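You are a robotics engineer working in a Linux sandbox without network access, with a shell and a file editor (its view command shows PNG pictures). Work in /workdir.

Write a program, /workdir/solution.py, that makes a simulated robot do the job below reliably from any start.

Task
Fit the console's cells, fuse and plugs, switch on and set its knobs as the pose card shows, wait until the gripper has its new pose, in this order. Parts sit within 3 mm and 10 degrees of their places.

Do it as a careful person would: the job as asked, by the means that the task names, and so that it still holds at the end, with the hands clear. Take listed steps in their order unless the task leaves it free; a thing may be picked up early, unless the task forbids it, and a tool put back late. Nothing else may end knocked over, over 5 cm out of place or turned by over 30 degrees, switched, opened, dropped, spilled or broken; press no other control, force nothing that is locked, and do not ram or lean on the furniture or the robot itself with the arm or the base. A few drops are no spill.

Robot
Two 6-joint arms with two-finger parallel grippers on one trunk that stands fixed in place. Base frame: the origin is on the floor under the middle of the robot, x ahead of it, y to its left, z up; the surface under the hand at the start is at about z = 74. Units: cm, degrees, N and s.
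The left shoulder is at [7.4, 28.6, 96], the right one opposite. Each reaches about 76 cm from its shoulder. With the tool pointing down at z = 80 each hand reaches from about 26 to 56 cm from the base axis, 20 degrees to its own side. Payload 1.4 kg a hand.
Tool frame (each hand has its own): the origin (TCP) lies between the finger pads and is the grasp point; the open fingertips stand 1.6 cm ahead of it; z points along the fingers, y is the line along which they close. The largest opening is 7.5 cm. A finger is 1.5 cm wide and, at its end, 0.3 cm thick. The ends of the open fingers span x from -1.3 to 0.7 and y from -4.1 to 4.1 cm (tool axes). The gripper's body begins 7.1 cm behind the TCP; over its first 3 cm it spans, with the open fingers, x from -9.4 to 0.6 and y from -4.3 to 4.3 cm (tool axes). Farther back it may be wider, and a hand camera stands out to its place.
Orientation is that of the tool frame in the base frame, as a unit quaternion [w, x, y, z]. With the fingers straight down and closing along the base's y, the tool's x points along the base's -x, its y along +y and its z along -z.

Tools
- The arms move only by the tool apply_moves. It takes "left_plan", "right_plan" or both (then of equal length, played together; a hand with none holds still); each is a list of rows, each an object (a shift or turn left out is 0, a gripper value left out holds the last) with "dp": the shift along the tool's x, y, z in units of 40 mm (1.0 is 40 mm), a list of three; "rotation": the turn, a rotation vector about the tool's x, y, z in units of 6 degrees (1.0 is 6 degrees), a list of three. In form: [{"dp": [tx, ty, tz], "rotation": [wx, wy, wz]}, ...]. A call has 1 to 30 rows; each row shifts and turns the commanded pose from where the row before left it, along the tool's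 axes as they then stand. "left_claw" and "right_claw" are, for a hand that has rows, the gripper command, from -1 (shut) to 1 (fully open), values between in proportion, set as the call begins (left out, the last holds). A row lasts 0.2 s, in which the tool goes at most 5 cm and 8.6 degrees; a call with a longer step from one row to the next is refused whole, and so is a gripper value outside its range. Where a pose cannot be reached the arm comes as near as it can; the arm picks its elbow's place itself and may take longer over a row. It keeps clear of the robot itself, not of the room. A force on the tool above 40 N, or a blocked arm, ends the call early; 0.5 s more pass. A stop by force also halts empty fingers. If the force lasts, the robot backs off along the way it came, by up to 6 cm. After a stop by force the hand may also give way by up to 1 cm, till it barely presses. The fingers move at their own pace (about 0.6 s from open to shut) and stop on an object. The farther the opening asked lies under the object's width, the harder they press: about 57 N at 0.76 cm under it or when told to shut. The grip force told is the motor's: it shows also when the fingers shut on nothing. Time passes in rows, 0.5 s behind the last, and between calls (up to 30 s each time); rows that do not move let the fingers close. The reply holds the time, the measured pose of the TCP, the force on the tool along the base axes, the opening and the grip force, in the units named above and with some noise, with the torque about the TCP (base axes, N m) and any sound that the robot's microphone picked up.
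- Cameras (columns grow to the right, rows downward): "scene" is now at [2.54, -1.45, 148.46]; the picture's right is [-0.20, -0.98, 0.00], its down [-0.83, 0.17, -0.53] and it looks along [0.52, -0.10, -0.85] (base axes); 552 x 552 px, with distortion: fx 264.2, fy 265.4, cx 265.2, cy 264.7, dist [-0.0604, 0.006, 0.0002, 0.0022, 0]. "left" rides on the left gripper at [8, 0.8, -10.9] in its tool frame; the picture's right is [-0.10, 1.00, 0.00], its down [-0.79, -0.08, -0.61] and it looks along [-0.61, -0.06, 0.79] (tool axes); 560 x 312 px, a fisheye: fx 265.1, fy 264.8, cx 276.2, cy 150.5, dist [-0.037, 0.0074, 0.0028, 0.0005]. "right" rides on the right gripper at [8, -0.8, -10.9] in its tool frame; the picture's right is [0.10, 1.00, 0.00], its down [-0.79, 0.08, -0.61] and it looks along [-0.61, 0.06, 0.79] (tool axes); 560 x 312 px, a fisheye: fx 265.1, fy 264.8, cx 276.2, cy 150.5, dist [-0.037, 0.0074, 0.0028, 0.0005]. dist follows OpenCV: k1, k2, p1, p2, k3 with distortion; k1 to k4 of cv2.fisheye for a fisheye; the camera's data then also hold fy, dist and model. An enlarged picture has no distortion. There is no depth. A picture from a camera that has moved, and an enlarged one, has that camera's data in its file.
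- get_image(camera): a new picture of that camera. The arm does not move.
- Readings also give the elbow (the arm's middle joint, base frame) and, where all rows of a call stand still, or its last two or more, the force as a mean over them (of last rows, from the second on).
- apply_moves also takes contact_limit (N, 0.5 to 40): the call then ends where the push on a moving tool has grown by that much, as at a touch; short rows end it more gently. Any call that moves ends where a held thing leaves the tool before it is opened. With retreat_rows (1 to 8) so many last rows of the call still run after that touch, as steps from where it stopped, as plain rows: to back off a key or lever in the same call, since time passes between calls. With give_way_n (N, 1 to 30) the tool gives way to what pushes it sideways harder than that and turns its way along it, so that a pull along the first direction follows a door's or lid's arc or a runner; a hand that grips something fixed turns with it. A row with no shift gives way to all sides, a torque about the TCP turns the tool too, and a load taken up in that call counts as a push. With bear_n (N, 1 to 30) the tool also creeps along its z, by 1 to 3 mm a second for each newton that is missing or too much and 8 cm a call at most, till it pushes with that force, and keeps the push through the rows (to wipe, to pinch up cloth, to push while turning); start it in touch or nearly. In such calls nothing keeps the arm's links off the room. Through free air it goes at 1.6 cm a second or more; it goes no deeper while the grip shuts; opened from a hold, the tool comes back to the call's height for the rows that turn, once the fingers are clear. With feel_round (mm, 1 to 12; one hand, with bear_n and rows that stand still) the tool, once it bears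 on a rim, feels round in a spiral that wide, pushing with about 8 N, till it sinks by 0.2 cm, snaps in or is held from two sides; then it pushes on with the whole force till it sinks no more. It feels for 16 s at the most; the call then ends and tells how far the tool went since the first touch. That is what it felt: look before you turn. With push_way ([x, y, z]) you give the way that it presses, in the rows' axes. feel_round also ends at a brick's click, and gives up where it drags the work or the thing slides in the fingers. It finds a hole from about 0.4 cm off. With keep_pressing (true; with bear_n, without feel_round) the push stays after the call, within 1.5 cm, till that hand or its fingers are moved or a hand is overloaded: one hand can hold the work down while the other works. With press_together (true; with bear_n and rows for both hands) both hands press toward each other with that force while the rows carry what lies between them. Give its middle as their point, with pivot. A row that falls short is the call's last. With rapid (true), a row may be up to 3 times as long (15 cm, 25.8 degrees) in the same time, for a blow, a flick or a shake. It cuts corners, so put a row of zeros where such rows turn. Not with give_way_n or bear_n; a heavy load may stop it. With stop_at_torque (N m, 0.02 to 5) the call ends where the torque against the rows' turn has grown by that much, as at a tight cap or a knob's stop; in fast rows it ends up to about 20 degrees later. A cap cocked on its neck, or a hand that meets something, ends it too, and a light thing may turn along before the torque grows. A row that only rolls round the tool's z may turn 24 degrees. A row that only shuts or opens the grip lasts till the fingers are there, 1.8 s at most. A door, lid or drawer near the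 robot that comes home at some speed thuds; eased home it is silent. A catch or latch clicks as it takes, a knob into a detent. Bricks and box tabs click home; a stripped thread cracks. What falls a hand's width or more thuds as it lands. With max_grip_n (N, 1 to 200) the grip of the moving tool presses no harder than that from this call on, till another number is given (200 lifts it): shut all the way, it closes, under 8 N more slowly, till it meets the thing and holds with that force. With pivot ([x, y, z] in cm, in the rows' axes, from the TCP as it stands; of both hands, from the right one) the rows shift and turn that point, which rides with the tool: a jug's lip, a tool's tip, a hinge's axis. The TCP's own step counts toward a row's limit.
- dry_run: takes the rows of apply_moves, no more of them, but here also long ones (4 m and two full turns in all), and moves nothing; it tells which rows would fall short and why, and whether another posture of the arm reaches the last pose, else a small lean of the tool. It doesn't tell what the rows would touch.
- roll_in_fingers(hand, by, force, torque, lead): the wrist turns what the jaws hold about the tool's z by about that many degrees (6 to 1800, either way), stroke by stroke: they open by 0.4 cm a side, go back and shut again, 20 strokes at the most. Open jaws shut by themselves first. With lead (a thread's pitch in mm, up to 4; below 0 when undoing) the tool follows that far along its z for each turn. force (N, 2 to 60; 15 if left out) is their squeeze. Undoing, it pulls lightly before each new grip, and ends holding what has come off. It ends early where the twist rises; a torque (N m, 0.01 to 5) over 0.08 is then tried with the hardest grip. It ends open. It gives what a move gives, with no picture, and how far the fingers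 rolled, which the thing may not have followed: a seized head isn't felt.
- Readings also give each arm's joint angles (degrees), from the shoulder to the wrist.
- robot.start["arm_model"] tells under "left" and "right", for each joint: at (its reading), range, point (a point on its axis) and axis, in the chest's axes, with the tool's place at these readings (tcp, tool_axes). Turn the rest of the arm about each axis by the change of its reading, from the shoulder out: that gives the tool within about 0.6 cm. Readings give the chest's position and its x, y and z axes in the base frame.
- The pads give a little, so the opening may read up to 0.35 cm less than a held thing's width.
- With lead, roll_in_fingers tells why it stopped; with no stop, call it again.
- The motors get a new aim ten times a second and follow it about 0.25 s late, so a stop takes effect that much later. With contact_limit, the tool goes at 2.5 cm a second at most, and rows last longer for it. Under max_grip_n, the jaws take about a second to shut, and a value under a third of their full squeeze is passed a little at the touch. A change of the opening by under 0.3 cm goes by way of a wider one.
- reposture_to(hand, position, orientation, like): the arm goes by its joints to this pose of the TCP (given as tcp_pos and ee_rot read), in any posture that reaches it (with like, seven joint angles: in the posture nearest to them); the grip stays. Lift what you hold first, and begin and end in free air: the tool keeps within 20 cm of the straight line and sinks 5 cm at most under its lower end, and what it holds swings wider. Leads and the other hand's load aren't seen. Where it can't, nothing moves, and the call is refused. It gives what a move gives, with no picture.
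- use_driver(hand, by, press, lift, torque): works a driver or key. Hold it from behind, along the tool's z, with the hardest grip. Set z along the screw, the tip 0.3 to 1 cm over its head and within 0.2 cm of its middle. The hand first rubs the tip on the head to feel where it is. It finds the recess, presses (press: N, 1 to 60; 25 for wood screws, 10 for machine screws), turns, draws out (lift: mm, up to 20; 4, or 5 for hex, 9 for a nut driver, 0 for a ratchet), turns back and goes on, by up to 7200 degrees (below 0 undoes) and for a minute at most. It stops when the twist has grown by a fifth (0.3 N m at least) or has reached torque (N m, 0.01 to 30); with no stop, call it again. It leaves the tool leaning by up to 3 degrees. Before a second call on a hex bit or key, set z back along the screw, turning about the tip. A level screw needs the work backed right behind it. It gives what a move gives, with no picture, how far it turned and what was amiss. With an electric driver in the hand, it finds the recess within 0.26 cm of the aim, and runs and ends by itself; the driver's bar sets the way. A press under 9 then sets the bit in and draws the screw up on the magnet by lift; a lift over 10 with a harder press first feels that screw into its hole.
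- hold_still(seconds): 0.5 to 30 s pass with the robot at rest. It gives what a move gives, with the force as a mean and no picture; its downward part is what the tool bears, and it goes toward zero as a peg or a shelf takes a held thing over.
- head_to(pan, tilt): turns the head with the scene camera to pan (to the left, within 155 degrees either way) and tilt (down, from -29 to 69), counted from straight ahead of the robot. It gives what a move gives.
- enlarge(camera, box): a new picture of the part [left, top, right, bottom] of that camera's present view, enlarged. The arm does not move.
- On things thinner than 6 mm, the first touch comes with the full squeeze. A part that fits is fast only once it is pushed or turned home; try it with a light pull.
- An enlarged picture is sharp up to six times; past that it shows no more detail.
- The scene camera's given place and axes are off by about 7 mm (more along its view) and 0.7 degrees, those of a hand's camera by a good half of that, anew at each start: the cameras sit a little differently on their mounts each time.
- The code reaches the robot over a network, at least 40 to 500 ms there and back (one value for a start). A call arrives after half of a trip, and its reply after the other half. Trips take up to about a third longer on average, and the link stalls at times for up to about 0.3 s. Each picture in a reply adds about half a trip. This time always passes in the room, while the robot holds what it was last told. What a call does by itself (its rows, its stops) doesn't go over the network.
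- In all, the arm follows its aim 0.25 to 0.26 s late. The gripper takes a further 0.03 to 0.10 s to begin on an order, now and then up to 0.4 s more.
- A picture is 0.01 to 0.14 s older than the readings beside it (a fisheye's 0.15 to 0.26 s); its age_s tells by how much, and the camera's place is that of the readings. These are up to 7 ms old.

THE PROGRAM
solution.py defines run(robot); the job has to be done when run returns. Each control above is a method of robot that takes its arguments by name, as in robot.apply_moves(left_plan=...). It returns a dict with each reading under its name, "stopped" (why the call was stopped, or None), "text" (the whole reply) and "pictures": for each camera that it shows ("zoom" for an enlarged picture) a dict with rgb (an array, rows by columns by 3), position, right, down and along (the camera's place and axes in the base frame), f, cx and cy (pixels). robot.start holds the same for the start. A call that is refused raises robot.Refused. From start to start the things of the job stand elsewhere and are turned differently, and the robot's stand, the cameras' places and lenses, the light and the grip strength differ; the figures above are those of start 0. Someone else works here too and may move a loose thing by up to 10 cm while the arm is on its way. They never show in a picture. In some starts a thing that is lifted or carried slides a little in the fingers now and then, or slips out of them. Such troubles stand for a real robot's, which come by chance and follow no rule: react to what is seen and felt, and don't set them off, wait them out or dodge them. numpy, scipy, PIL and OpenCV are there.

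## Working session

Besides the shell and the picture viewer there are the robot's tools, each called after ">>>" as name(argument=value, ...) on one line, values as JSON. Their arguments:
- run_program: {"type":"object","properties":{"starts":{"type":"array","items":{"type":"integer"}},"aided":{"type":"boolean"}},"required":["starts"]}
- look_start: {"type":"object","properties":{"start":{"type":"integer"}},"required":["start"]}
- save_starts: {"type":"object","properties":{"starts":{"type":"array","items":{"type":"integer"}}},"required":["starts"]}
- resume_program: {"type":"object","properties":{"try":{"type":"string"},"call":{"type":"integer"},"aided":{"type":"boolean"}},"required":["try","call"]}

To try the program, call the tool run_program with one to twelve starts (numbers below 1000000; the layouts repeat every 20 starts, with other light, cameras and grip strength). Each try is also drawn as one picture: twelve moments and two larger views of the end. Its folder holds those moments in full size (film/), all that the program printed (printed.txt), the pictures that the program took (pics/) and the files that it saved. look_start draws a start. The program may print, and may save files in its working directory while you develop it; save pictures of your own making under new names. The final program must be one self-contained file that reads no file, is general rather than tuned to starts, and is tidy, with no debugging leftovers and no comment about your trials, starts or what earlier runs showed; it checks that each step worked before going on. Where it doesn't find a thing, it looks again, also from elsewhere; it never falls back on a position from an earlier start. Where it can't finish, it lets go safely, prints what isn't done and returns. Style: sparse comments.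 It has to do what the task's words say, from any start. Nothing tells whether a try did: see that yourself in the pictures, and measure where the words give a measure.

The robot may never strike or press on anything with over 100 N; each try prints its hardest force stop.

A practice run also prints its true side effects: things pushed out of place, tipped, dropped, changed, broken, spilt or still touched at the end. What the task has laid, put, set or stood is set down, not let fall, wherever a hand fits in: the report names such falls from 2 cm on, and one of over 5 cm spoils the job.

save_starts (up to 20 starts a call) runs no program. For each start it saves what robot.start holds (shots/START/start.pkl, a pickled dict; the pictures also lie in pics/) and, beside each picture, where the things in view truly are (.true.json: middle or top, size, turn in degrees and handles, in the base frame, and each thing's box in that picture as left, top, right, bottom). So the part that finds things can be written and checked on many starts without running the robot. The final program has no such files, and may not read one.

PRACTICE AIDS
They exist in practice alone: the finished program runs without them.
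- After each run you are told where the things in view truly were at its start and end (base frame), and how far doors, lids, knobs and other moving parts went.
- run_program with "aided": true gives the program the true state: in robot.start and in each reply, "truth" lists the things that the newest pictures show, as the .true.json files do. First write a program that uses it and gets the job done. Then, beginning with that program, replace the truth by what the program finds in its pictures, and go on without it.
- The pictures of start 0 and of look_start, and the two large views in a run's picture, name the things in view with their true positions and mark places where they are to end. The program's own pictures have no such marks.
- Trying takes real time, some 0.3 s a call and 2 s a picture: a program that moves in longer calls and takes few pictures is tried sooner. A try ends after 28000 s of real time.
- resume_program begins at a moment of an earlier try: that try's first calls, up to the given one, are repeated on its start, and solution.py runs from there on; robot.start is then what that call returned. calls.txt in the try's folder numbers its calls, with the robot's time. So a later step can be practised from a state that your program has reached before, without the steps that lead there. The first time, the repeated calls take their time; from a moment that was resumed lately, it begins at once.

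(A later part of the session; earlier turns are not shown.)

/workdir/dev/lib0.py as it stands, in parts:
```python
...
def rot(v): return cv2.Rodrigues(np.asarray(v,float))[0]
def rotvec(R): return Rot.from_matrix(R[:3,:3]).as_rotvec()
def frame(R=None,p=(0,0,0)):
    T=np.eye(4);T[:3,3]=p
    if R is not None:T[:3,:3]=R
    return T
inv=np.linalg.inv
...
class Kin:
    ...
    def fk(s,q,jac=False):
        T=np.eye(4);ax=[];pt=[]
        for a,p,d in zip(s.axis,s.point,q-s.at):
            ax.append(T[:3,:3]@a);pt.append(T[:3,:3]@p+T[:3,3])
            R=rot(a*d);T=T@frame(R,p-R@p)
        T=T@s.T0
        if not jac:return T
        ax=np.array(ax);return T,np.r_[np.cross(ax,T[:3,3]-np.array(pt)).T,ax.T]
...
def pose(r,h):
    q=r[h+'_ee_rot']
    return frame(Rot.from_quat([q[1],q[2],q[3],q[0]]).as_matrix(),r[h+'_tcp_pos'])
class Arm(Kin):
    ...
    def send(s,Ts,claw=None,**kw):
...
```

View /workdir/pics/m.png

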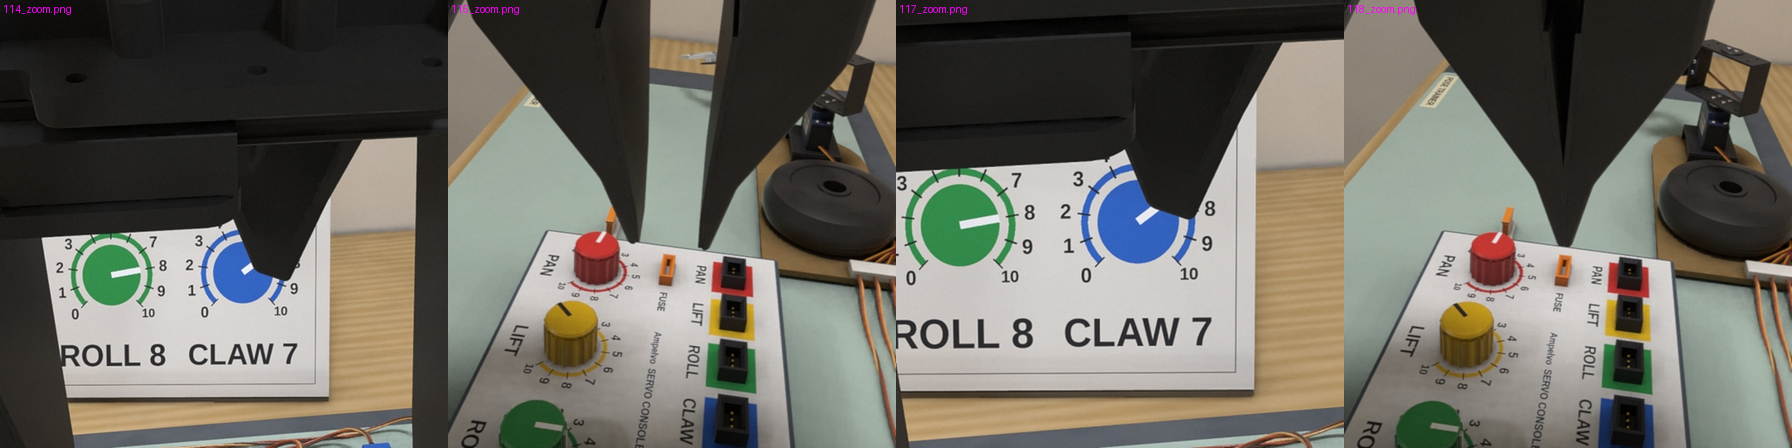

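```bash
cd /workdir; cat > dev/t.py <<'EOF'
import sys;sys.path.insert(0,'dev')
from lib0 import *
D=pickle.load(open('runs/006_start0/log.pkl','rb'));K=Kin(D['model']['right'])
for q,r in D['fr'][:20]:
    print(np.degrees(q),r['right_joint angles'],np.array(r['right_tcp_pos'])-K.fk(q)[:3,3])
for e in D['log'][-5:]:
    print(e['tag'],np.degrees(e['cmd']['right']),e['right']['right_joint angles'],np.degrees(e['cmd']['left']),e['left']['left_joint angles'])
for e in D['log'][4:40:6]:
    q=np.radians(e['right']['right_joint angles'])[J];T=K.fk(q);P=pose(e['right'],'right')
    p=e['pic'];Tc=frame(np.c_[p['right'],p['down'],p['along']],p['position'])
    M=inv(P)@Tc
    print(T[:3,3]-P[:3,3],np.degrees(rotvec(T@inv(P))),M[:3,3],np.degrees(rotvec(M)),p['f'],p['cx'],p['cy'])
EOF
python3 dev/t.py
```

```text
[ 24.93  57.15  47.44  41.58  78.43 -16.44] [22.8, 53.8, 0.0, 51.3, 41.3, 79.1, -16.7] [ 0.18 -2.54  1.02]
[ 25.08  57.3   47.59  41.73  78.58 -16.29] [22.9, 54.1, 0.0, 51.2, 41.3, 79.1, -16.7] [ 0.33 -2.52  1.03]
[ 25.23  57.45  47.74  41.88  78.73 -16.14] [22.9, 54.1, 0.0, 51.5, 41.1, 79.1, -16.7] [ 0.46 -2.55  1.17]
[ 25.38  57.6   47.89  42.03  78.88 -15.99] [22.9, 54.2, 0.0, 51.5, 41.3, 79.1, -16.7] [ 0.54 -2.6   1.26]
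[ 25.53  57.75  48.04  42.18  79.03 -15.84] [23.1, 54.6, 0.0, 51.4, 41.7, 79.2, -16.7] [ 0.52 -2.64  1.11]
[ 25.68  57.9   48.19  42.33  79.18 -15.69] [23.1, 54.7, 0.0, 51.7, 41.6, 79.1, -16.7] [ 0.61 -2.67  1.15]
[ 25.83  58.05  48.34  42.48  79.33 -15.54] [23.3, 55.3, 0.0, 51.5, 42.1, 79.5, -16.3] [ 0.54 -2.71  0.85]
[ 25.98  58.2   48.49  42.63  79.48 -15.39] [23.4, 55.2, 0.0, 51.7, 42.0, 79.5, -16.3] [ 0.63 -2.61  1.12]
[ 25.83  58.05  48.34  42.48  79.33 -15.54] [23.4, 55.4, 0.0, 51.4, 42.6, 79.4, -16.3] [ 0.34 -2.63  0.72]
[ 25.68  57.9   48.19  42.33  79.18 -15.69] [23.4, 55.5, 0.0, 51.2, 42.6, 79.5, -16.3] [ 0.18 -2.61  0.45]
[ 25.53  57.75  48.04  42.18  79.03 -15.84] [23.3, 55.4, 0.0, 51.5, 41.9, 79.4, -16.3] [ 0.24 -2.56  0.29]
[ 25.38  57.6   47.89  42.03  78.88 -15.99] [23.2, 55.3, 0.0, 51.7, 41.4, 79.4, -16.3] [ 0.18 -2.53  0.05]
[ 25.23  57.45  47.74  41.88  78.73 -16.14] [23.1, 55.5, 0.0, 51.4, 41.5, 79.3, -16.6] [ 0.08 -2.52 -0.23]
[ 25.08  57.3   47.59  41.73  78.58 -16.29] [23.0, 55.5, 0.0, 51.2, 41.6, 79.1, -16.5] [-0.01 -2.48 -0.36]
[ 24.93  57.15  47.44  41.58  78.43 -16.44] [23.0, 55.4, 0.0, 51.2, 41.4, 78.8, -16.8] [-0.14 -2.42 -0.53]
[ 24.78  57.    47.29  41.43  78.28 -16.59] [22.8, 55.4, 0.0, 51.1, 41.0, 78.8, -16.8] [-0.07 -2.41 -0.7 ]
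[ 24.63  56.85  47.14  41.28  78.13 -16.74] [22.7, 55.6, 0.0, 50.5, 41.3, 78.8, -16.8] [-0.15 -2.41 -0.86]
[ 24.48  56.7   46.99  41.13  77.98 -16.89] [22.5, 55.4, 0.0, 50.8, 40.9, 78.6, -17.2] [-0.12 -2.54 -1.03]
[ 24.33  56.55  46.84  40.98  77.83 -17.04] [22.3, 55.4, 0.0, 50.0, 41.1, 78.5, -17.2] [-0.05 -2.49 -0.84]
[ 24.18  56.4   46.69  40.83  77.68 -17.19] [22.2, 55.5, 0.0, 49.8, 41.2, 78.3, -17.5] [-0.13 -2.55 -1.09]
wide [-22.2    9.88  93.84  76.29  90.   -22.2 ] [-21.9, 10.5, 0.0, 94.4, 75.7, 90.1, -21.5] [ 20.74  63.3   36.18  57.49  80.   -22.21] [20.5, 63.5, 0.0, 37.0, 56.9, 79.5, -22.4]
finger [ 27.9   38.07  67.21  55.54  84.23 -16.12] [25.7, 36.3, 0.0, 68.8, 56.9, 85.1, -16.6] [41.1  34.1  73.69 52.26 88.67 -3.67] [40.6, 35.2, 0.0, 73.5, 52.4, 88.3, -4.1]
finger [ 27.9   38.07  67.21  55.54  84.23 -16.12] [25.7, 36.3, 0.0, 68.8, 56.9, 85.1, -16.6] [41.1  34.1  73.69 52.26 88.67 -3.67] [40.6, 35.2, 0.0, 73.5, 52.4, 88.3, -4.1]
finger [ 27.9   38.07  67.21  55.54  84.23 -16.12] [25.7, 36.4, 0.0, 68.6, 56.9, 85.0, -16.6] [41.1  34.1  73.69 52.26 88.67 -3.67] [40.6, 35.2, 0.0, 73.5, 52.4, 88.3, -4.1]
finger [ 27.9   38.07  67.21  55.54  84.23 -16.12] [25.7, 36.4, 0.0, 68.6, 56.9, 85.0, -16.6] [41.1  34.1  73.69 52.26 88.67 -3.67] [40.6, 35.2, 0.0, 73.5, 52.4, 88.3, -4.1]
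[-0.02 -0.02  0.  ] [-0.01  0.   -0.08] [  7.98  -0.85 -10.94] [-30.67 -27.84  81.17] 342.3 280.4 266.3
[-0.    0.01 -0.02] [ 0.07  0.01 -0.  ] [  7.94  -0.76 -10.94] [-30.64 -27.64  81.23] 342.3 280.4 266.3
[0.01 0.   0.02] [-0.08 -0.01 -0.01] [  7.96  -0.85 -10.95] [-30.6  -27.79  81.13] 342.3 280.4 266.3
[-0.    0.04  0.04] [0.12 0.02 0.08] [  8.1   -0.81 -10.93] [-30.49 -27.92  81.06] 1103.9 291.0 730.1
[0.02 0.03 0.03] [ 0.05 -0.03  0.16] [  7.93  -0.86 -10.94] [-30.78 -27.67  81.12] 342.3 280.4 266.3
[ 0.03 -0.03  0.01] [ 0.   -0.07  0.05] [  8.06  -0.84 -10.95] [-30.55 -27.88  81.03] 342.3 280.4 266.3
```

```bash
cd /workdir
cat > dev/t.py <<'EOF'
import sys;sys.path.insert(0,'dev')
from lib0 import *
D=pickle.load(open('runs/006_start0/log.pkl','rb'))
p=D['log'][0]['pic']
cv2.imwrite('pics/m.png',cv2.resize(p['rgb'][...,::-1],None,fx=2.5,fy=2.5,interpolation=cv2.INTER_CUBIC)[250:1250])
EOF
python3 dev/t.py
```

```text
(no output)
```

View /workdir/pics/m.png

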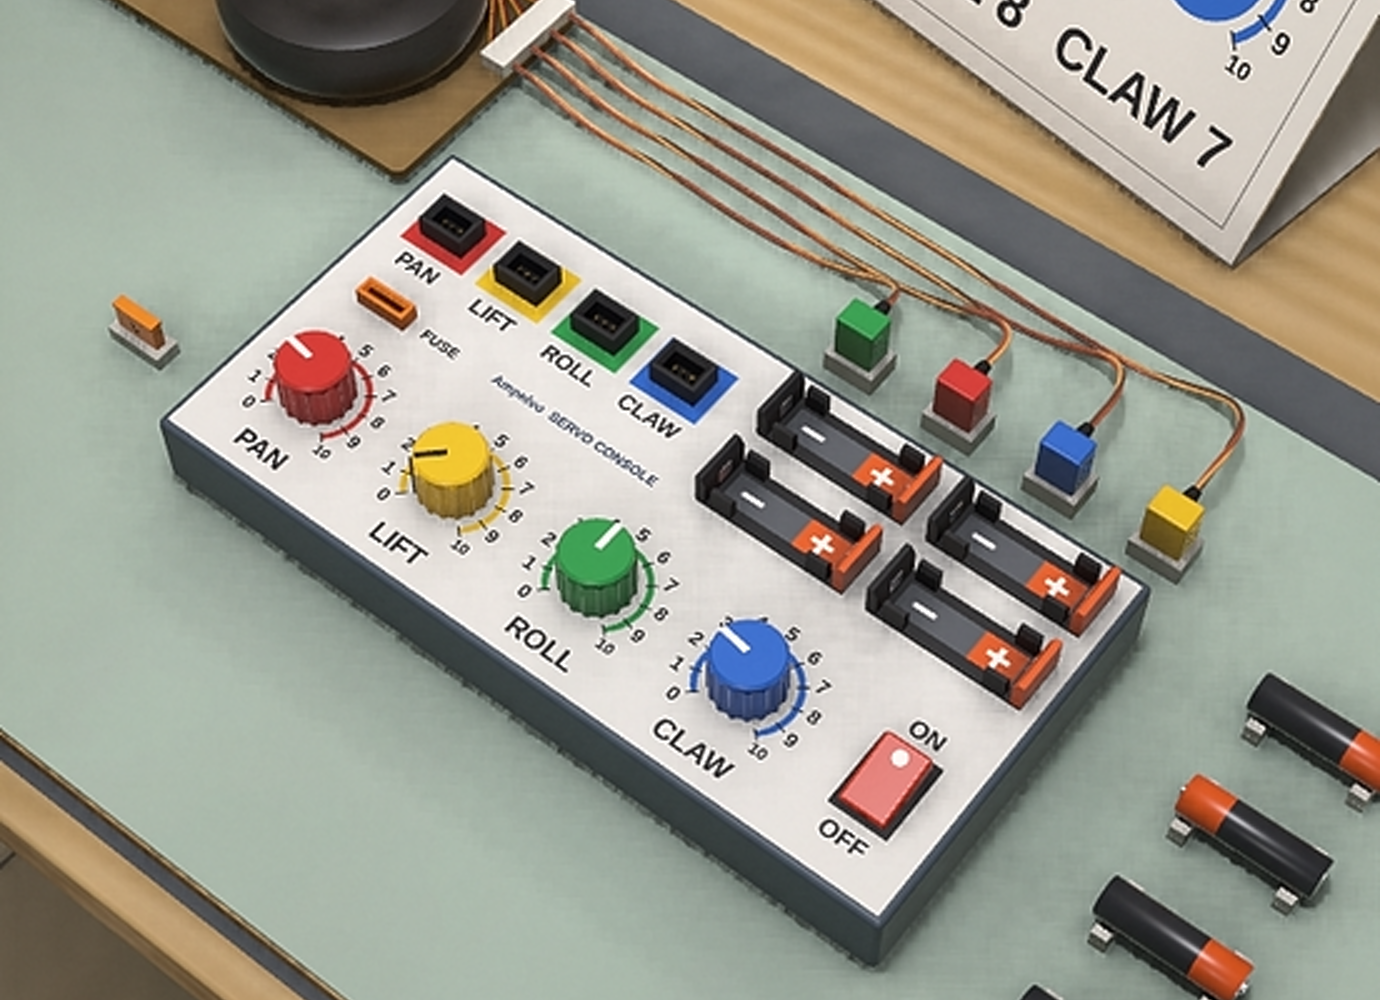

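```bash
cd /workdir; cat > dev/t.py <<'EOF'
import sys;sys.path.insert(0,'dev')
from lib0 import *
from scipy.optimize import least_squares
D=pickle.load(open('runs/006_start0/log.pkl','rb'))
p=D['log'][0]['pic']
px=(np.array([[452,160],[1144,589],[880,914],[166,421]])+[0.5,250.5])/2.5-0.5
K=np.array([[p['f'],0,p['cx']-.5],[0,p['f'],p['cy']-.5],[0,0,1]])
def f(x):
    P=np.array([[-14.6,x[6],0],[14.6,x[6],0],[14.6,-x[6],0],[-14.6,-x[6],0]])
    return (cv2.projectPoints(P,x[:3],x[3:6],K,None)[0][:,0]-px).ravel()
P=np.array([[-14.6,7.3,0],[14.6,7.3,0],[14.6,-7.3,0],[-14.6,-7.3,0]])
_,r,t=cv2.solvePnP(P,px,K,None,flags=cv2.SOLVEPNP_IPPE)
s=least_squares(f,np.r_[r.ravel(),t.ravel(),7.3]);print(s.x,s.fun)
Tc=frame(np.c_[p['right'],p['down'],p['along']],p['position']);T=frame(rot(s.x[:3]),s.x[3:6]);print(Tc@T)
S=55;us,vs=np.meshgrid(np.arange(-15.5*S,15.5*S)/S,-np.arange(-8*S,8*S)/S)
q=cv2.projectPoints(np.c_[us.ravel(),vs.ravel(),0*us.ravel()],s.x[:3],s.x[3:6],K,None)[0].reshape(*us.shape,2).astype('f4')
im=cv2.remap(p['rgb'],q[...,0],q[...,1],cv2.INTER_CUBIC)[...,::-1].copy()
for u in range(-15,16):
    for v in range(-7,8): cv2.drawMarker(im,(int((u+15.5)*S),int((8-v)*S)),(255,0,255),cv2.MARKER_CROSS,5)
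    cv2.putText(im,str(u),(int((u+15.5)*S)-8,14),0,.45,(255,0,255))
for v in range(-7,8): cv2.putText(im,str(v),(2,int((8-v)*S)+4),0,.45,(255,0,255))
cv2.imwrite('pics/m.png',im)
EOF
python3 dev/t.py
```

```text
[ 2.42  0.83 -0.25 -1.57  0.5  84.29  7.26] [-0.08  0.55 -0.19 -0.66  0.08  0.71  0.18 -0.62]
[[-0.71  0.71  0.   49.54]
 [-0.71 -0.71 -0.01 -5.1 ]
 [-0.   -0.01  1.   78.67]
 [ 0.    0.    0.    1.  ]]
```

View /workdir/pics/m.png

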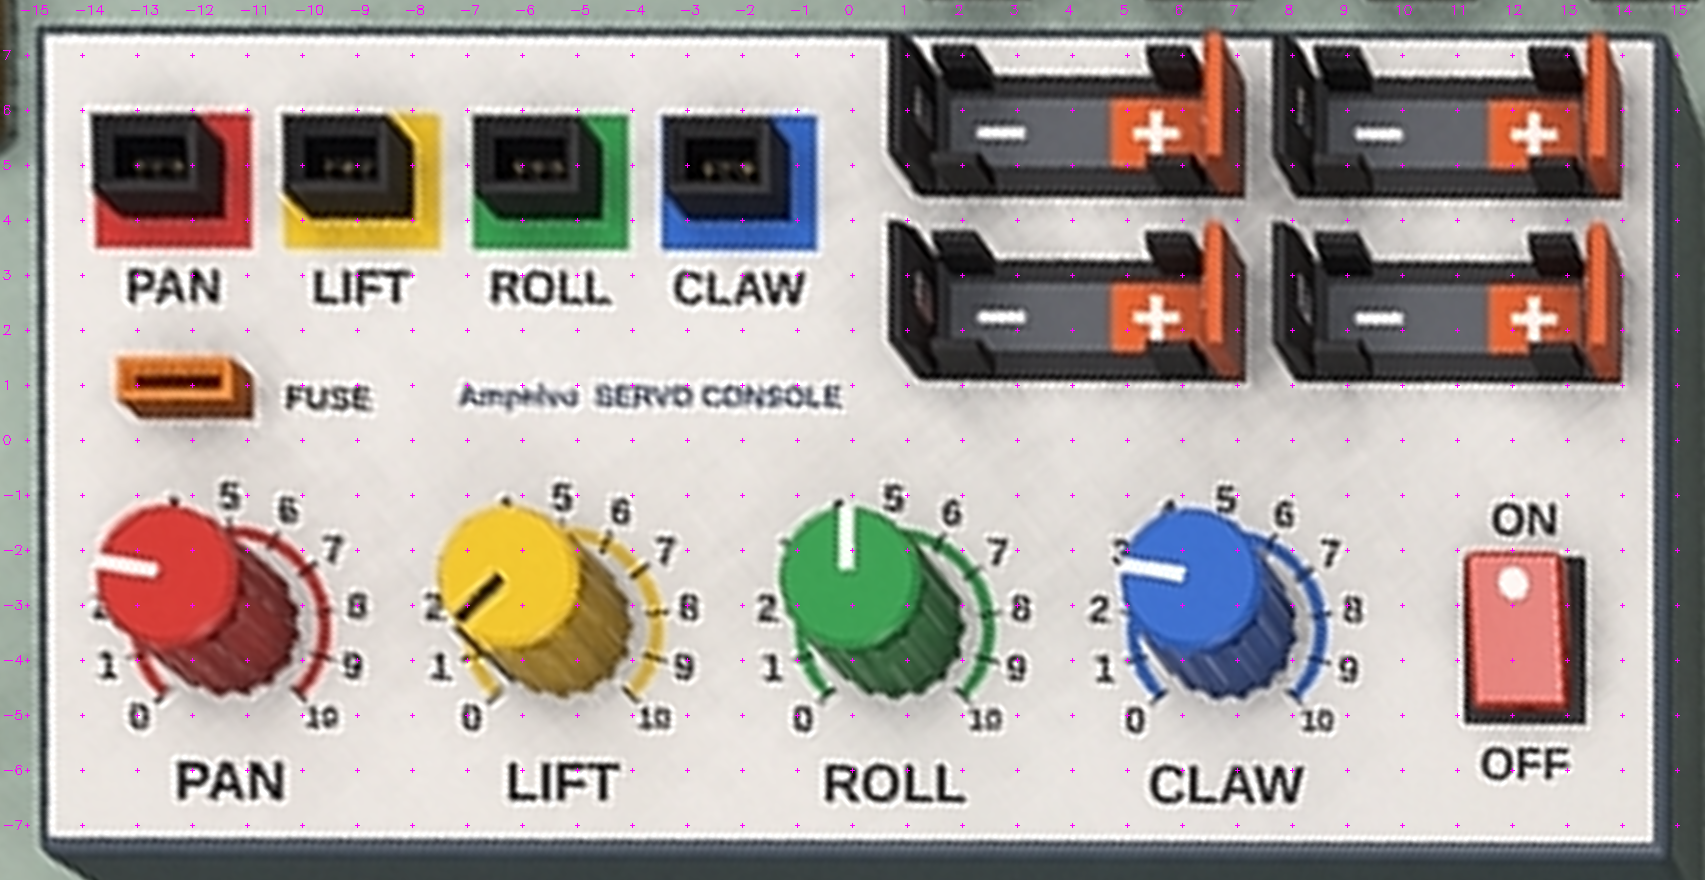

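```bash
cd /workdir; cp pics/m.png pics/ortho.png; cat > dev/ba.py <<'EOF'
import sys;sys.path.insert(0,'/workdir/dev')
from lib0 import *
from scipy.optimize import least_squares
from scipy.sparse import lil_matrix
D=pickle.load(open('/workdir/runs/006_start0/log.pkl','rb'))
TK=frame(np.c_[U,V,[0,0,1]],[49.1,-6.0,78.3])
def camT(p): return frame(Rot.from_matrix(np.c_[p['right'],p['down'],p['along']]).as_matrix(),p['position'])
def Km(p): return np.array([[p['f'],0,p['cx']-.5],[0,p['f'],p['cy']-.5],[0,0,1]])
def proj(p,T,P):
    c=P@T[:3,:3].T+T[:3,3];return c[:,:2]/c[:,2:]*p['f']+[p['cx']-.5,p['cy']-.5]
S=30
def ortho(p,T,S=S,z=0):
    us,vs=np.meshgrid(np.arange(-15.5*S,15.5*S)/S,-np.arange(-8*S,8*S)/S)
    P=np.c_[us.ravel(),vs.ravel(),z+0*us.ravel()];q=proj(p,T,P);q[(P@T[2,:3]+T[2,3])<1]=-99
    q=q.reshape(*us.shape,2).astype('f4')
    return cv2.remap(p['rgb'],q[...,0],q[...,1],cv2.INTER_CUBIC)
if __name__=='__main__':
    ref=D['log'][0]['pic']
    px=(np.array([[452,160],[1144,589],[880,914],[166,421]])+[0.5,250.5])/2.5-0.5
    _,r,t=cv2.solvePnP(np.array([[-14.6,7.3,0],[14.6,7.3,0],[14.6,-7.3,0],[-14.6,-7.3,0]]),px,Km(ref),None,flags=cv2.SOLVEPNP_IPPE)
    T0=frame(rot(r.ravel()),t.ravel())
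    sift=cv2.SIFT_create(contrastThreshold=0.02)
    def feats(p,T):
        k,d=sift.detectAndCompute(cv2.cvtColor(ortho(p,T),cv2.COLOR_RGB2GRAY),None)
        xy=np.array([a.pt for a in k]);return np.c_[xy[:,0]/S-15.5,8-xy[:,1]/S,0*xy[:,0]],d
    P0,d0=feats(ref,T0)
    Ts={}
    for i,e in enumerate(D['log']):
        p=e['pic'];T=inv(camT(p))@TK
        if e['tag']=='near':
            if i-1 in Ts: Ts[i]=inv(camT(p))@camT(D['log'][i-1]['pic'])@Ts[i-1]
            continue
        for it in range(2):
            P,d=feats(p,T)
            m=[a for a,b in cv2.BFMatcher().knnMatch(d,d0,k=2) if a.distance<.85*b.distance and np.linalg.norm(P[a.queryIdx]-P0[a.trainIdx])<4]
            if len(m)<8:break
            X=P0[[a.trainIdx for a in m]];x=proj(p,T,P[[a.queryIdx for a in m]])
            ok,r,t,inl=cv2.solvePnPRansac(X,x,Km(p),None,rotvec(T).reshape(3,1).copy(),T[:3,3].reshape(3,1).copy(),True,500,2.0)
            if not ok:break
            T=frame(rot(r.ravel()),t.ravel())
        else:
            E=TK@inv(T);G=camT(p)
            if len(inl)>10 and np.linalg.norm(E[:3,3]-G[:3,3])<4: Ts[i]=T
            print(i,e['cam'],len(inl),E[:3,3]-G[:3,3],np.degrees(rotvec(E@inv(G))))
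    pickle.dump(Ts,open('/workdir/dev/Ts0.pkl','wb'))
EOF
python3 dev/ba.py
```

```text
0 scene 1242 [-0.92  0.49 -0.61] [-0.93 -0.35 -0.28]
1 scene 128 [-1.15  1.04 -0.74] [-1.23 -0.52 -0.5 ]
2 scene 109 [-0.95  0.27 -0.49] [-0.78 -0.33 -0.24]
3 scene 78 [-0.69  1.23 -0.99] [-1.43 -0.34 -0.55]
4 right 10 [-0.88 -0.23  0.46] [ 1.97 -4.24  2.76]
6 right 12 [ 0.6  -1.18  2.28] [1.79 0.6  3.53]
7 right 8 [-0.07 -1.83  0.17] [ 4.3  -4.43  5.48]
8 right 9 [-1.22 -0.4   0.39] [ 1.01 -5.33  2.21]
9 right 21 [-7.44 10.97  1.65] [-27.8  -19.65   4.07]
10 right 13 [-4.66  1.81 -0.77] [ -3.43 -12.77   3.64]
12 right 8 [-5.95  3.03 -2.57] [ -8.56 -17.87   3.55]
14 right 18 [-0.18  1.87  1.56] [-2.07  1.64 -0.03]
17 right 49 [-0.01  0.91  1.71] [ 1.95 -2.76  3.03]
19 right 20 [1.28 1.17 2.02] [1.89 0.95 3.82]
21 right 11 [ 3.59 -3.42 -5.66] [20.6  12.78  0.88]
23 right 10 [-0.91 -0.56  0.19] [ 2.32 -4.25  3.04]
24 right 6 [ 0.96 -4.34  0.39] [10.87  2.8   7.35]
32 right 10 [-4.42  2.52 -0.15] [ -5.72 -13.33   0.2 ]
34 right 11 [-0.25  0.02  0.66] [ 3.13 -3.45  2.7 ]
38 right 13 [ 1.09 -4.42 -5.89] [ 19.53 -10.79  17.63]
40 left 25 [-1.59  1.36 -0.35] [ 0.1  -1.74  2.15]
41 left 12 [-0.3   1.29 -0.37] [-0.12  0.55  0.48]
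43 left 5 [-1.12  3.44 -3.72] [-11.99  -8.65  -2.74]
46 left 21 [-0.99  1.82 -0.68] [-1.12 -2.03  0.63]
47 left 5 [ -3.19   6.29 -16.34] [-17.69 -66.19 -21.07]
53 left 7 [-3.06 -0.85  1.51] [ 5.37 -1.41  6.91]Traceback (most recent call last):
  File "/workdir/dev/ba.py", line 34, in <module>
    P,d=feats(p,T)
        ~~~~~^^^^^
  File "/workdir/dev/ba.py", line 25, in feats
    xy=np.array([a.pt for a in k]);return np.c_[xy[:,0]/S-15.5,8-xy[:,1]/S,0*xy[:,0]],d
                                                ~~^^^^^
IndexError: too many indices for array: array is 1-dimensional, but 2 were indexed
```

```bash
cd /workdir; cat > dev/vis.py <<'EOF'
from lib0 import *
HUE=dict(red=0,orange=17,yellow=46,green=137,blue=218)
PAINT=dict(white=(1,1,1),red=(.85,.22,.22),orange=(.9,.38,.15),yellow=(1,.8,.2),green=(.22,.68,.33),blue=(.2,.42,.9),dark=(.25,.29,.34))
COL=['red','yellow','green','blue']
PAR=dict(pu=14.6,pv=7.3,k0=-11.2,kv=-3.4,r0=1.6,r1=1.82,s0=-12.3,sp=3.43,sv=4.7,su=1.4,sh=1.2,w0=12.2,wv=-3.6,wu=1.1,wh=1.5)
def box(c,size):
    return np.array(c)+np.array([[x,y,z] for x in(-.5,.5) for y in(-.5,.5) for z in(-.5,.5)])*size
def ring(c,r,n=24):
    a=np.linspace(0,2*np.pi,n,endpoint=False);return np.array(c)+r*np.c_[np.cos(a),np.sin(a),0*a]
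def solids(g=PAR):
    S=[]
    for i,c in enumerate(COL):
        S.append((c,np.r_[ring([g['k0']+6*i,g['kv'],0],1.28),ring([g['k0']+6*i,g['kv'],2.1],1.28)]))
        S.append(('dark',box([g['s0']+g['sp']*i,g['sv'],.5],[1.85,1.3,1.0])))
    for u in(4.25,11.1):
        for v in(2.15,5.5):
            S.append(('dark',box([u-.1,v,.7],[5.8,2.1,1.4])));S.append(('orange',box([u+2.85,v,.8],[.3,2.1,1.2])))
    S.append(('orange',box([-12,.8,.35],[2.3,.8,.7])))
    S.append(('red',box([g['w0'],g['wv'],.4],[1.8,2.6,.8])))
    return S
def rect_edges(c,half,step,paint,inside=True):
    out=[]
    for ax in(0,1):
        for s in(-1,1):
            n=np.zeros(3);n[ax]=s;t=np.zeros(3);t[1-ax]=1
            for k in np.linspace(-1,1,int(2*step[1-ax]))*(half[1-ax]-.2):
                out.append((np.array([c[0],c[1],0])+n*half[ax]+t*k,n if inside else -n,paint))
    return out
def print_edges(g=PAR):
    E=rect_edges((0,0),(g['pu'],g['pv']),(30,15),'dark',False)
    E+=rect_edges((g['w0'],g['wv']),(g['wu'],g['wh']),(3,4),'dark')
    for i,c in enumerate(COL):
        E+=rect_edges((g['s0']+g['sp']*i,g['sv']),(g['su'],g['sh']),(4,4),c)
        for k in range(10):
            for d in(9,18):
                a=np.radians(225-27*k-d);n=np.array([np.cos(a),np.sin(a),0]);o=np.array([g['k0']+6*i,g['kv'],0])
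                E+=[(o+g['r1']*n,n,c),(o+g['r0']*n,-n,c)]
    return np.array([e[0] for e in E]),np.array([e[1] for e in E]),np.array([PAINT[e[2]] for e in E])
def apply(T,P): return P@T[:3,:3].T+T[:3,3]
def twist(x): return frame(rot(x[3:]),x[:3])
class View:
    def __init__(s,pic):
        s.rgb=pic['rgb'].astype('f4');s.f=pic['f'];s.c=np.array([pic['cx'],pic['cy']])-.5
        s.told=frame(Rot.from_matrix(np.c_[pic['right'],pic['down'],pic['along']]).as_matrix(),pic['position'])
        s.h,s.w=s.rgb.shape[:2];s.soft=cv2.GaussianBlur(s.rgb,(0,0),.7)
    def px(s,Pc): return Pc[...,:2]/np.maximum(Pc[...,2:],.5)*s.f+s.c
    def inside(s,x,m=0): return (x[...,0]>m)&(x[...,1]>m)&(x[...,0]<s.w-1-m)&(x[...,1]<s.h-1-m)
    def at(s,x,img=None):
        x=x.astype('f4');return cv2.remap(s.soft if img is None else img,x[...,0],x[...,1],cv2.INTER_LINEAR,borderMode=cv2.BORDER_REPLICATE)
    def masks(s,k=1):
        im=cv2.resize(s.soft,(s.w//k,s.h//k),interpolation=cv2.INTER_AREA)
        h,sat,v=cv2.split(cv2.cvtColor(im/255,cv2.COLOR_RGB2HSV))
        M={c:np.clip(1.5-np.abs((h-a+180)%360-180)/(22 if a>90 else 10),0,1)*np.clip((sat-.35)/.15,0,1)*(v>.12) for c,a in HUE.items()}
        M['white']=np.clip((.3-sat)/.1,0,1)*np.clip((v-.3)/.2,0,1)
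        M['dark']=np.clip((.36-v)/.1,0,1)*np.clip((.5-sat)/.1,0,1)
        return M
def fill(img,x,val):
    cv2.fillConvexPoly(img,cv2.convexHull(np.round(np.clip(x,-5000,5000)*8).astype('i4')),val,shift=3)
def coarse(v,T,reach=.16):
    k=7;m=int(reach*v.f/k);M=v.masks(k);names=list(M);h,w=M['red'].shape
    lab=np.full((h+2*m,w+2*m),-1,'f4')
    g=PAR;flat=[('white',box([u,0,0],[1,2*g['pv'],0])) for u in np.linspace(-14.1,14.1,30)]+[(c,box([g['s0']+g['sp']*i,g['sv'],0],[2.8,2.4,0])) for i,c in enumerate(COL)]
    for c,P in flat+sorted(solids(),key=lambda e:-np.linalg.norm(apply(T,e[1]).mean(0))):
        Pc=apply(T,P)
        if Pc[:,2].min()>1: fill(lab,(v.px(Pc)+.5)/k-.5+m,names.index(c))
    wt=dict(white=.3,dark=.15)
    obs=np.dstack([M[c]*wt.get(c,1) for c in names]).astype('f4')
    tot=obs.sum(2,keepdims=True)-obs[...,-1:]
    obs=obs-.5*(tot-obs)*(tot>0)
    mod=np.dstack([lab==i for i in range(len(names))]).astype('f4')
    best=(-1e9,)
    for ang in(-6,-3,0,3,6):
        for sc in(.86,.93,1,1.07,1.15):
            A=cv2.getRotationMatrix2D((w/2+m,h/2+m),ang,sc)
            sco=sum(cv2.matchTemplate(cv2.warpAffine(mod[...,i],A,lab.shape[::-1]),obs[...,i],cv2.TM_CCORR) for i in range(len(names)))/sc**.5
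            j=np.unravel_index(sco.argmax(),sco.shape)
            if sco[j]>best[0]:best=(sco[j],A,j)
    _,A,j=best
    P=np.array([[u,y,.5] for u in np.linspace(-14,14,15) for y in np.linspace(-7,7,8)]);Pc=apply(T,P);x=v.px(Pc)
    ok=v.inside(x,-20)&(Pc[:,2]>2);P=P[ok];x=(x[ok]+.5)/k-.5+m
    x=(x@A[:,:2].T+A[:,2]-[j[1],j[0]]+.5)*k-.5
    T0=T
    for _ in range(4):
        obs=[(np.r_[P,P],np.repeat(np.eye(2),len(P),0),np.r_[x,x],np.full(2*len(P),1/15))]
        T=solve([v],obs,T,T0,(1,.05),1e3)[0]
    return T
def solve(views,obs,T,T0,sig,cut,cams=None):
    H=np.diag(np.repeat(1/np.array(sig,float)**2,3));D=T@inv(T0)
    g=-H@np.r_[D[:3,3],rotvec(D)];res=[]
    for v,(P,n,x,w) in zip(views,obs):
        Pc=apply(T,P);r=((x-v.px(Pc))*n).sum(1)
        d=np.c_[n,-(n*Pc[:,:2]).sum(1)/Pc[:,2]]*(v.f/Pc[:,2:])
        Jm=np.c_[d,np.cross(Pc,d)];ww=w**2/(1+(r/cut)**2)**2
        H=H+Jm.T@(Jm*ww[:,None]);g=g+Jm.T@(ww*r);res.append(r)
    return twist(np.linalg.solve(H,g))@T,np.concatenate(res),H
def print_hits(v,T,E,reach,extra=()):
    P,N,paint=E;Pc=apply(T,P);x=v.px(Pc)
    t=v.px(apply(T,P+.01*np.cross(N,[0,0,1])))-x;n=t[:,::-1]*[1,-1];n/=np.linalg.norm(n,axis=1)[:,None]+1e-9
    out=((v.px(apply(T,P+.01*N))-x)*n).sum(1);n*=np.sign(out)[:,None]
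    hid=np.zeros((v.h,v.w),'u1')
    for _,S in solids():
        Sc=apply(T,S)
        if Sc[:,2].min()>1: fill(hid,v.px(Sc),1)
    hid=cv2.dilate(hid,np.ones((5,5),'u1'))
    ok=v.inside(x,4)&(Pc[:,2]>2)&(v.at(x[None],hid)[0]==0)&(np.abs(out)>.01*7)
    idx=np.flatnonzero(ok)
    if len(idx)<5:return P[:0],n[:0],x[:0],np.zeros(0),idx[:0]
    P,n,x,paint=P[ok],n[ok],x[ok],paint[ok]
    s=np.arange(-reach-3,reach+3.1,.5)
    I=v.at(x[:,None]+s[None,:,None]*n[:,None])+6
    a,b=I[:,:-8],I[:,8:]
    want=np.log(paint)[:,None];got=np.log(a/b)
    cos=(got*want).sum(2)/(np.linalg.norm(got,axis=2)*np.linalg.norm(want,axis=2)+1e-6)
    neutral=np.exp(-(np.log(b.max(2)/b.min(2))/.5)**2)
    grad=((I[:,6:-2]-I[:,2:-6])*(1-paint)[:,None]).sum(2)/((1-paint)**2).sum(1)[:,None]/b.mean(2).max(1,keepdims=True)
    sco=grad*np.clip((cos-.8)/.12,0,1)*neutral
    j=np.clip(sco.argmax(1),2,sco.shape[1]-3);i=np.arange(len(j))
    good=sco[i,j]>.12
    j=np.clip(j+np.array([grad[i,j+d] for d in(-2,-1,0,1,2)]).argmax(0)-2,1,sco.shape[1]-2)
    l,m,r=grad[i,j-1],grad[i,j],grad[i,j+1]
    off=s[4:-4][j]+.5*np.clip(.5*(l-r)/np.minimum(l-2*m+r,-1e-6),-1,1)
    return P[good],n[good],(x+off[:,None]*n)[good],np.full(good.sum(),1/.7),idx[good]
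def fit_console(v,T,E,sig=(.7,.04),reaches=(14,10,6,4,2,2)):
    T0=T
    for reach in reaches:
        o=print_hits(v,T,E,reach)
        for cut in(reach,reach/2,max(reach/4,.6)):
            T,r,H=solve([v],[o[:4]],T,T0,sig,cut)
    return T,r,H,o
def draw(v,T,o=None,S=None,k=1):
    im=cv2.resize(v.rgb.astype('u1'),None,fx=k,fy=k,interpolation=cv2.INTER_CUBIC)[...,::-1].copy()
    for _,P in (solids() if S is None else S):
        Pc=apply(T,P)
        if Pc[:,2].min()>1: cv2.polylines(im,[cv2.convexHull(np.round(((v.px(Pc)+.5)*k-.5)*8).astype('i4'))],True,(255,255,0),1,cv2.LINE_AA,3)
    if o is not None:
        r=((o[2]-v.px(apply(T,o[0])))*o[1]).sum(1)
        for x,e in zip(o[2],r): cv2.circle(im,tuple(int(a) for a in np.round((x+.5)*k-.5)),1,(0,255,0) if abs(e)<.8 else (255,0,255),-1)
    return im
def sheet(ims,cols,path='/workdir/pics/m.png',scale=1):
    ims=[cv2.resize(i,None,fx=scale,fy=scale,interpolation=cv2.INTER_AREA) for i in ims]
    h=max(i.shape[0] for i in ims);w=max(i.shape[1] for i in ims)
    M=np.zeros((h*((len(ims)+cols-1)//cols),w*cols,3),'u1')
    for k,i in enumerate(ims):M[k//cols*h:k//cols*h+i.shape[0],k%cols*w:k%cols*w+i.shape[1]]=i
    cv2.imwrite(path,M)
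EOF
cat > dev/t.py <<'EOF'
import sys,time;sys.path.insert(0,'dev')
from vis import *
D=pickle.load(open('runs/006_start0/log.pkl','rb'))
TK=frame(np.c_[U,V,[0,0,1]],[49.1,-6.0,78.3]);E=print_edges();ims=[];Ts={}
for i,e in enumerate(D['log']):
    if e['tag'] not in('wide','scene'):continue
    v=View(e['pic']);t0=time.time()
    T=coarse(v,inv(v.told)@TK,.16 if e['tag']=='wide' else .03)
    T,r,H,o=fit_console(v,T,E);Ts[i]=T
    G=TK@inv(T)
    print(i,e['cam'],len(r),(np.abs(r)<.8).sum(),np.median(np.abs(r)).round(2),G[:3,3]-v.told[:3,3],np.degrees(rotvec(G@inv(v.told))),round(time.time()-t0,2))
    ims.append(draw(v,T,o)[::-1,::-1])
pickle.dump(Ts,open('dev/Ts0.pkl','wb'))
sheet(ims[4:16],4,scale=.8)
EOF
python3 dev/t.py
```

```text
0 scene 314 309 0.2 [-0.59  0.19 -0.32] [-0.78 -0.04 -0.17] 0.16
1 scene 284 226 0.36 [-0.64  0.19 -0.4 ] [-0.81 -0.07 -0.15] 0.19
2 scene 211 177 0.34 [-0.44  0.04 -0.14] [-0.65  0.12 -0.2 ] 0.2
3 scene 78 70 0.24 [-0.19 -0.4   0.4 ] [-0.33  0.43 -0.06] 0.16
4 right 289 279 0.2 [-0.58 -0.62  0.3 ] [ 2.83 -3.71  3.  ] 0.15
5 right 280 256 0.22 [-0.62 -0.67  0.23] [ 3.07 -3.54  2.94] 0.15
6 right 239 220 0.25 [-0.79 -0.61  0.45] [ 1.98 -4.04  2.9 ] 0.15
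7 right 199 180 0.25 [-0.74 -0.54  0.67] [ 1.37 -4.62  2.82] 0.15
8 right 130 117 0.42 [-1.06 -0.58  0.61] [ 0.82 -4.86  3.14] 0.14
9 right 241 226 0.2 [-0.92 -0.36  0.43] [ 1.99 -3.9   3.11] 0.16
10 right 255 214 0.35 [-2.12  0.5   0.55] [ 0.94 -4.85  3.17] 0.17
12 right 176 167 0.26 [-1.9   0.34  0.57] [ 0.55 -4.74  3.1 ] 0.16
14 right 165 157 0.17 [-2.    0.22  0.62] [ 1.28 -3.98  3.01] 0.16
16 right 277 253 0.21 [-0.64 -0.59  0.22] [ 2.89 -3.49  2.84] 0.18
17 right 366 335 0.26 [-0.22  0.53  1.41] [ 3.02 -3.08  2.91] 0.17
19 right 327 270 0.33 [-0.17  0.87  1.37] [ 3.14 -2.79  3.23] 0.15
21 right 249 229 0.29 [-0.26  0.83  1.51] [ 2.24 -3.37  3.27] 0.16
23 right 257 249 0.2 [-0.65 -0.55  0.16] [ 2.28 -3.79  3.31] 0.17
24 right 77 77 0.08 [-1.26 -0.43  0.57] [ 1.56 -2.59  3.11] 0.18
26 right 187 184 0.19 [-0.73 -0.76  0.17] [ 1.67 -4.18  2.88] 0.15
28 right 134 122 0.22 [-1.27 -0.49  0.35] [ 0.66 -4.36  3.12] 0.14
30 right 114 112 0.12 [-0.01 -0.23  0.89] [ 1.62 -4.29  2.95] 0.15
32 right 221 190 0.21 [-1.17 -0.56  0.29] [ 2.22 -4.25  3.01] 0.16
34 right 294 277 0.19 [-0.17 -0.01  0.63] [ 3.2  -3.33  2.87] 0.17
36 right 120 83 0.19 [ 0.62 -0.33  0.95] [ 1.87 -0.49  4.81] 0.16
38 right 67 64 0.14 [-1.9   0.21  1.04] [-0.07 -4.23  3.3 ] 0.15
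40 left 188 183 0.19 [-0.8   0.78  0.21] [1.57 0.51 1.71] 0.15
41 left 142 137 0.25 [-0.63  0.89  0.14] [1.63 0.76 1.6 ] 0.18
43 left 140 136 0.24 [-0.55  0.86 -0.02] [1.66 0.69 1.39] 0.17
45 left 211 192 0.26 [-0.79  0.63  0.28] [1.46 0.26 1.13] 0.16
46 left 225 212 0.24 [-0.54  0.93  0.13] [ 1.34 -0.1   1.13] 0.16
47 left 189 168 0.31 [-0.93  0.05  0.1 ] [1.31 0.52 0.87] 0.18
49 left 107 88 0.31 [-0.86  0.19  0.46] [1.27 1.15 1.02] 0.19
51 left 120 112 0.26 [-0.74  0.61  0.4 ] [1.38 0.93 1.24] 0.17
53 left 155 149 0.19 [-0.74  0.88  0.42] [1.46 0.62 1.41] 0.17
```

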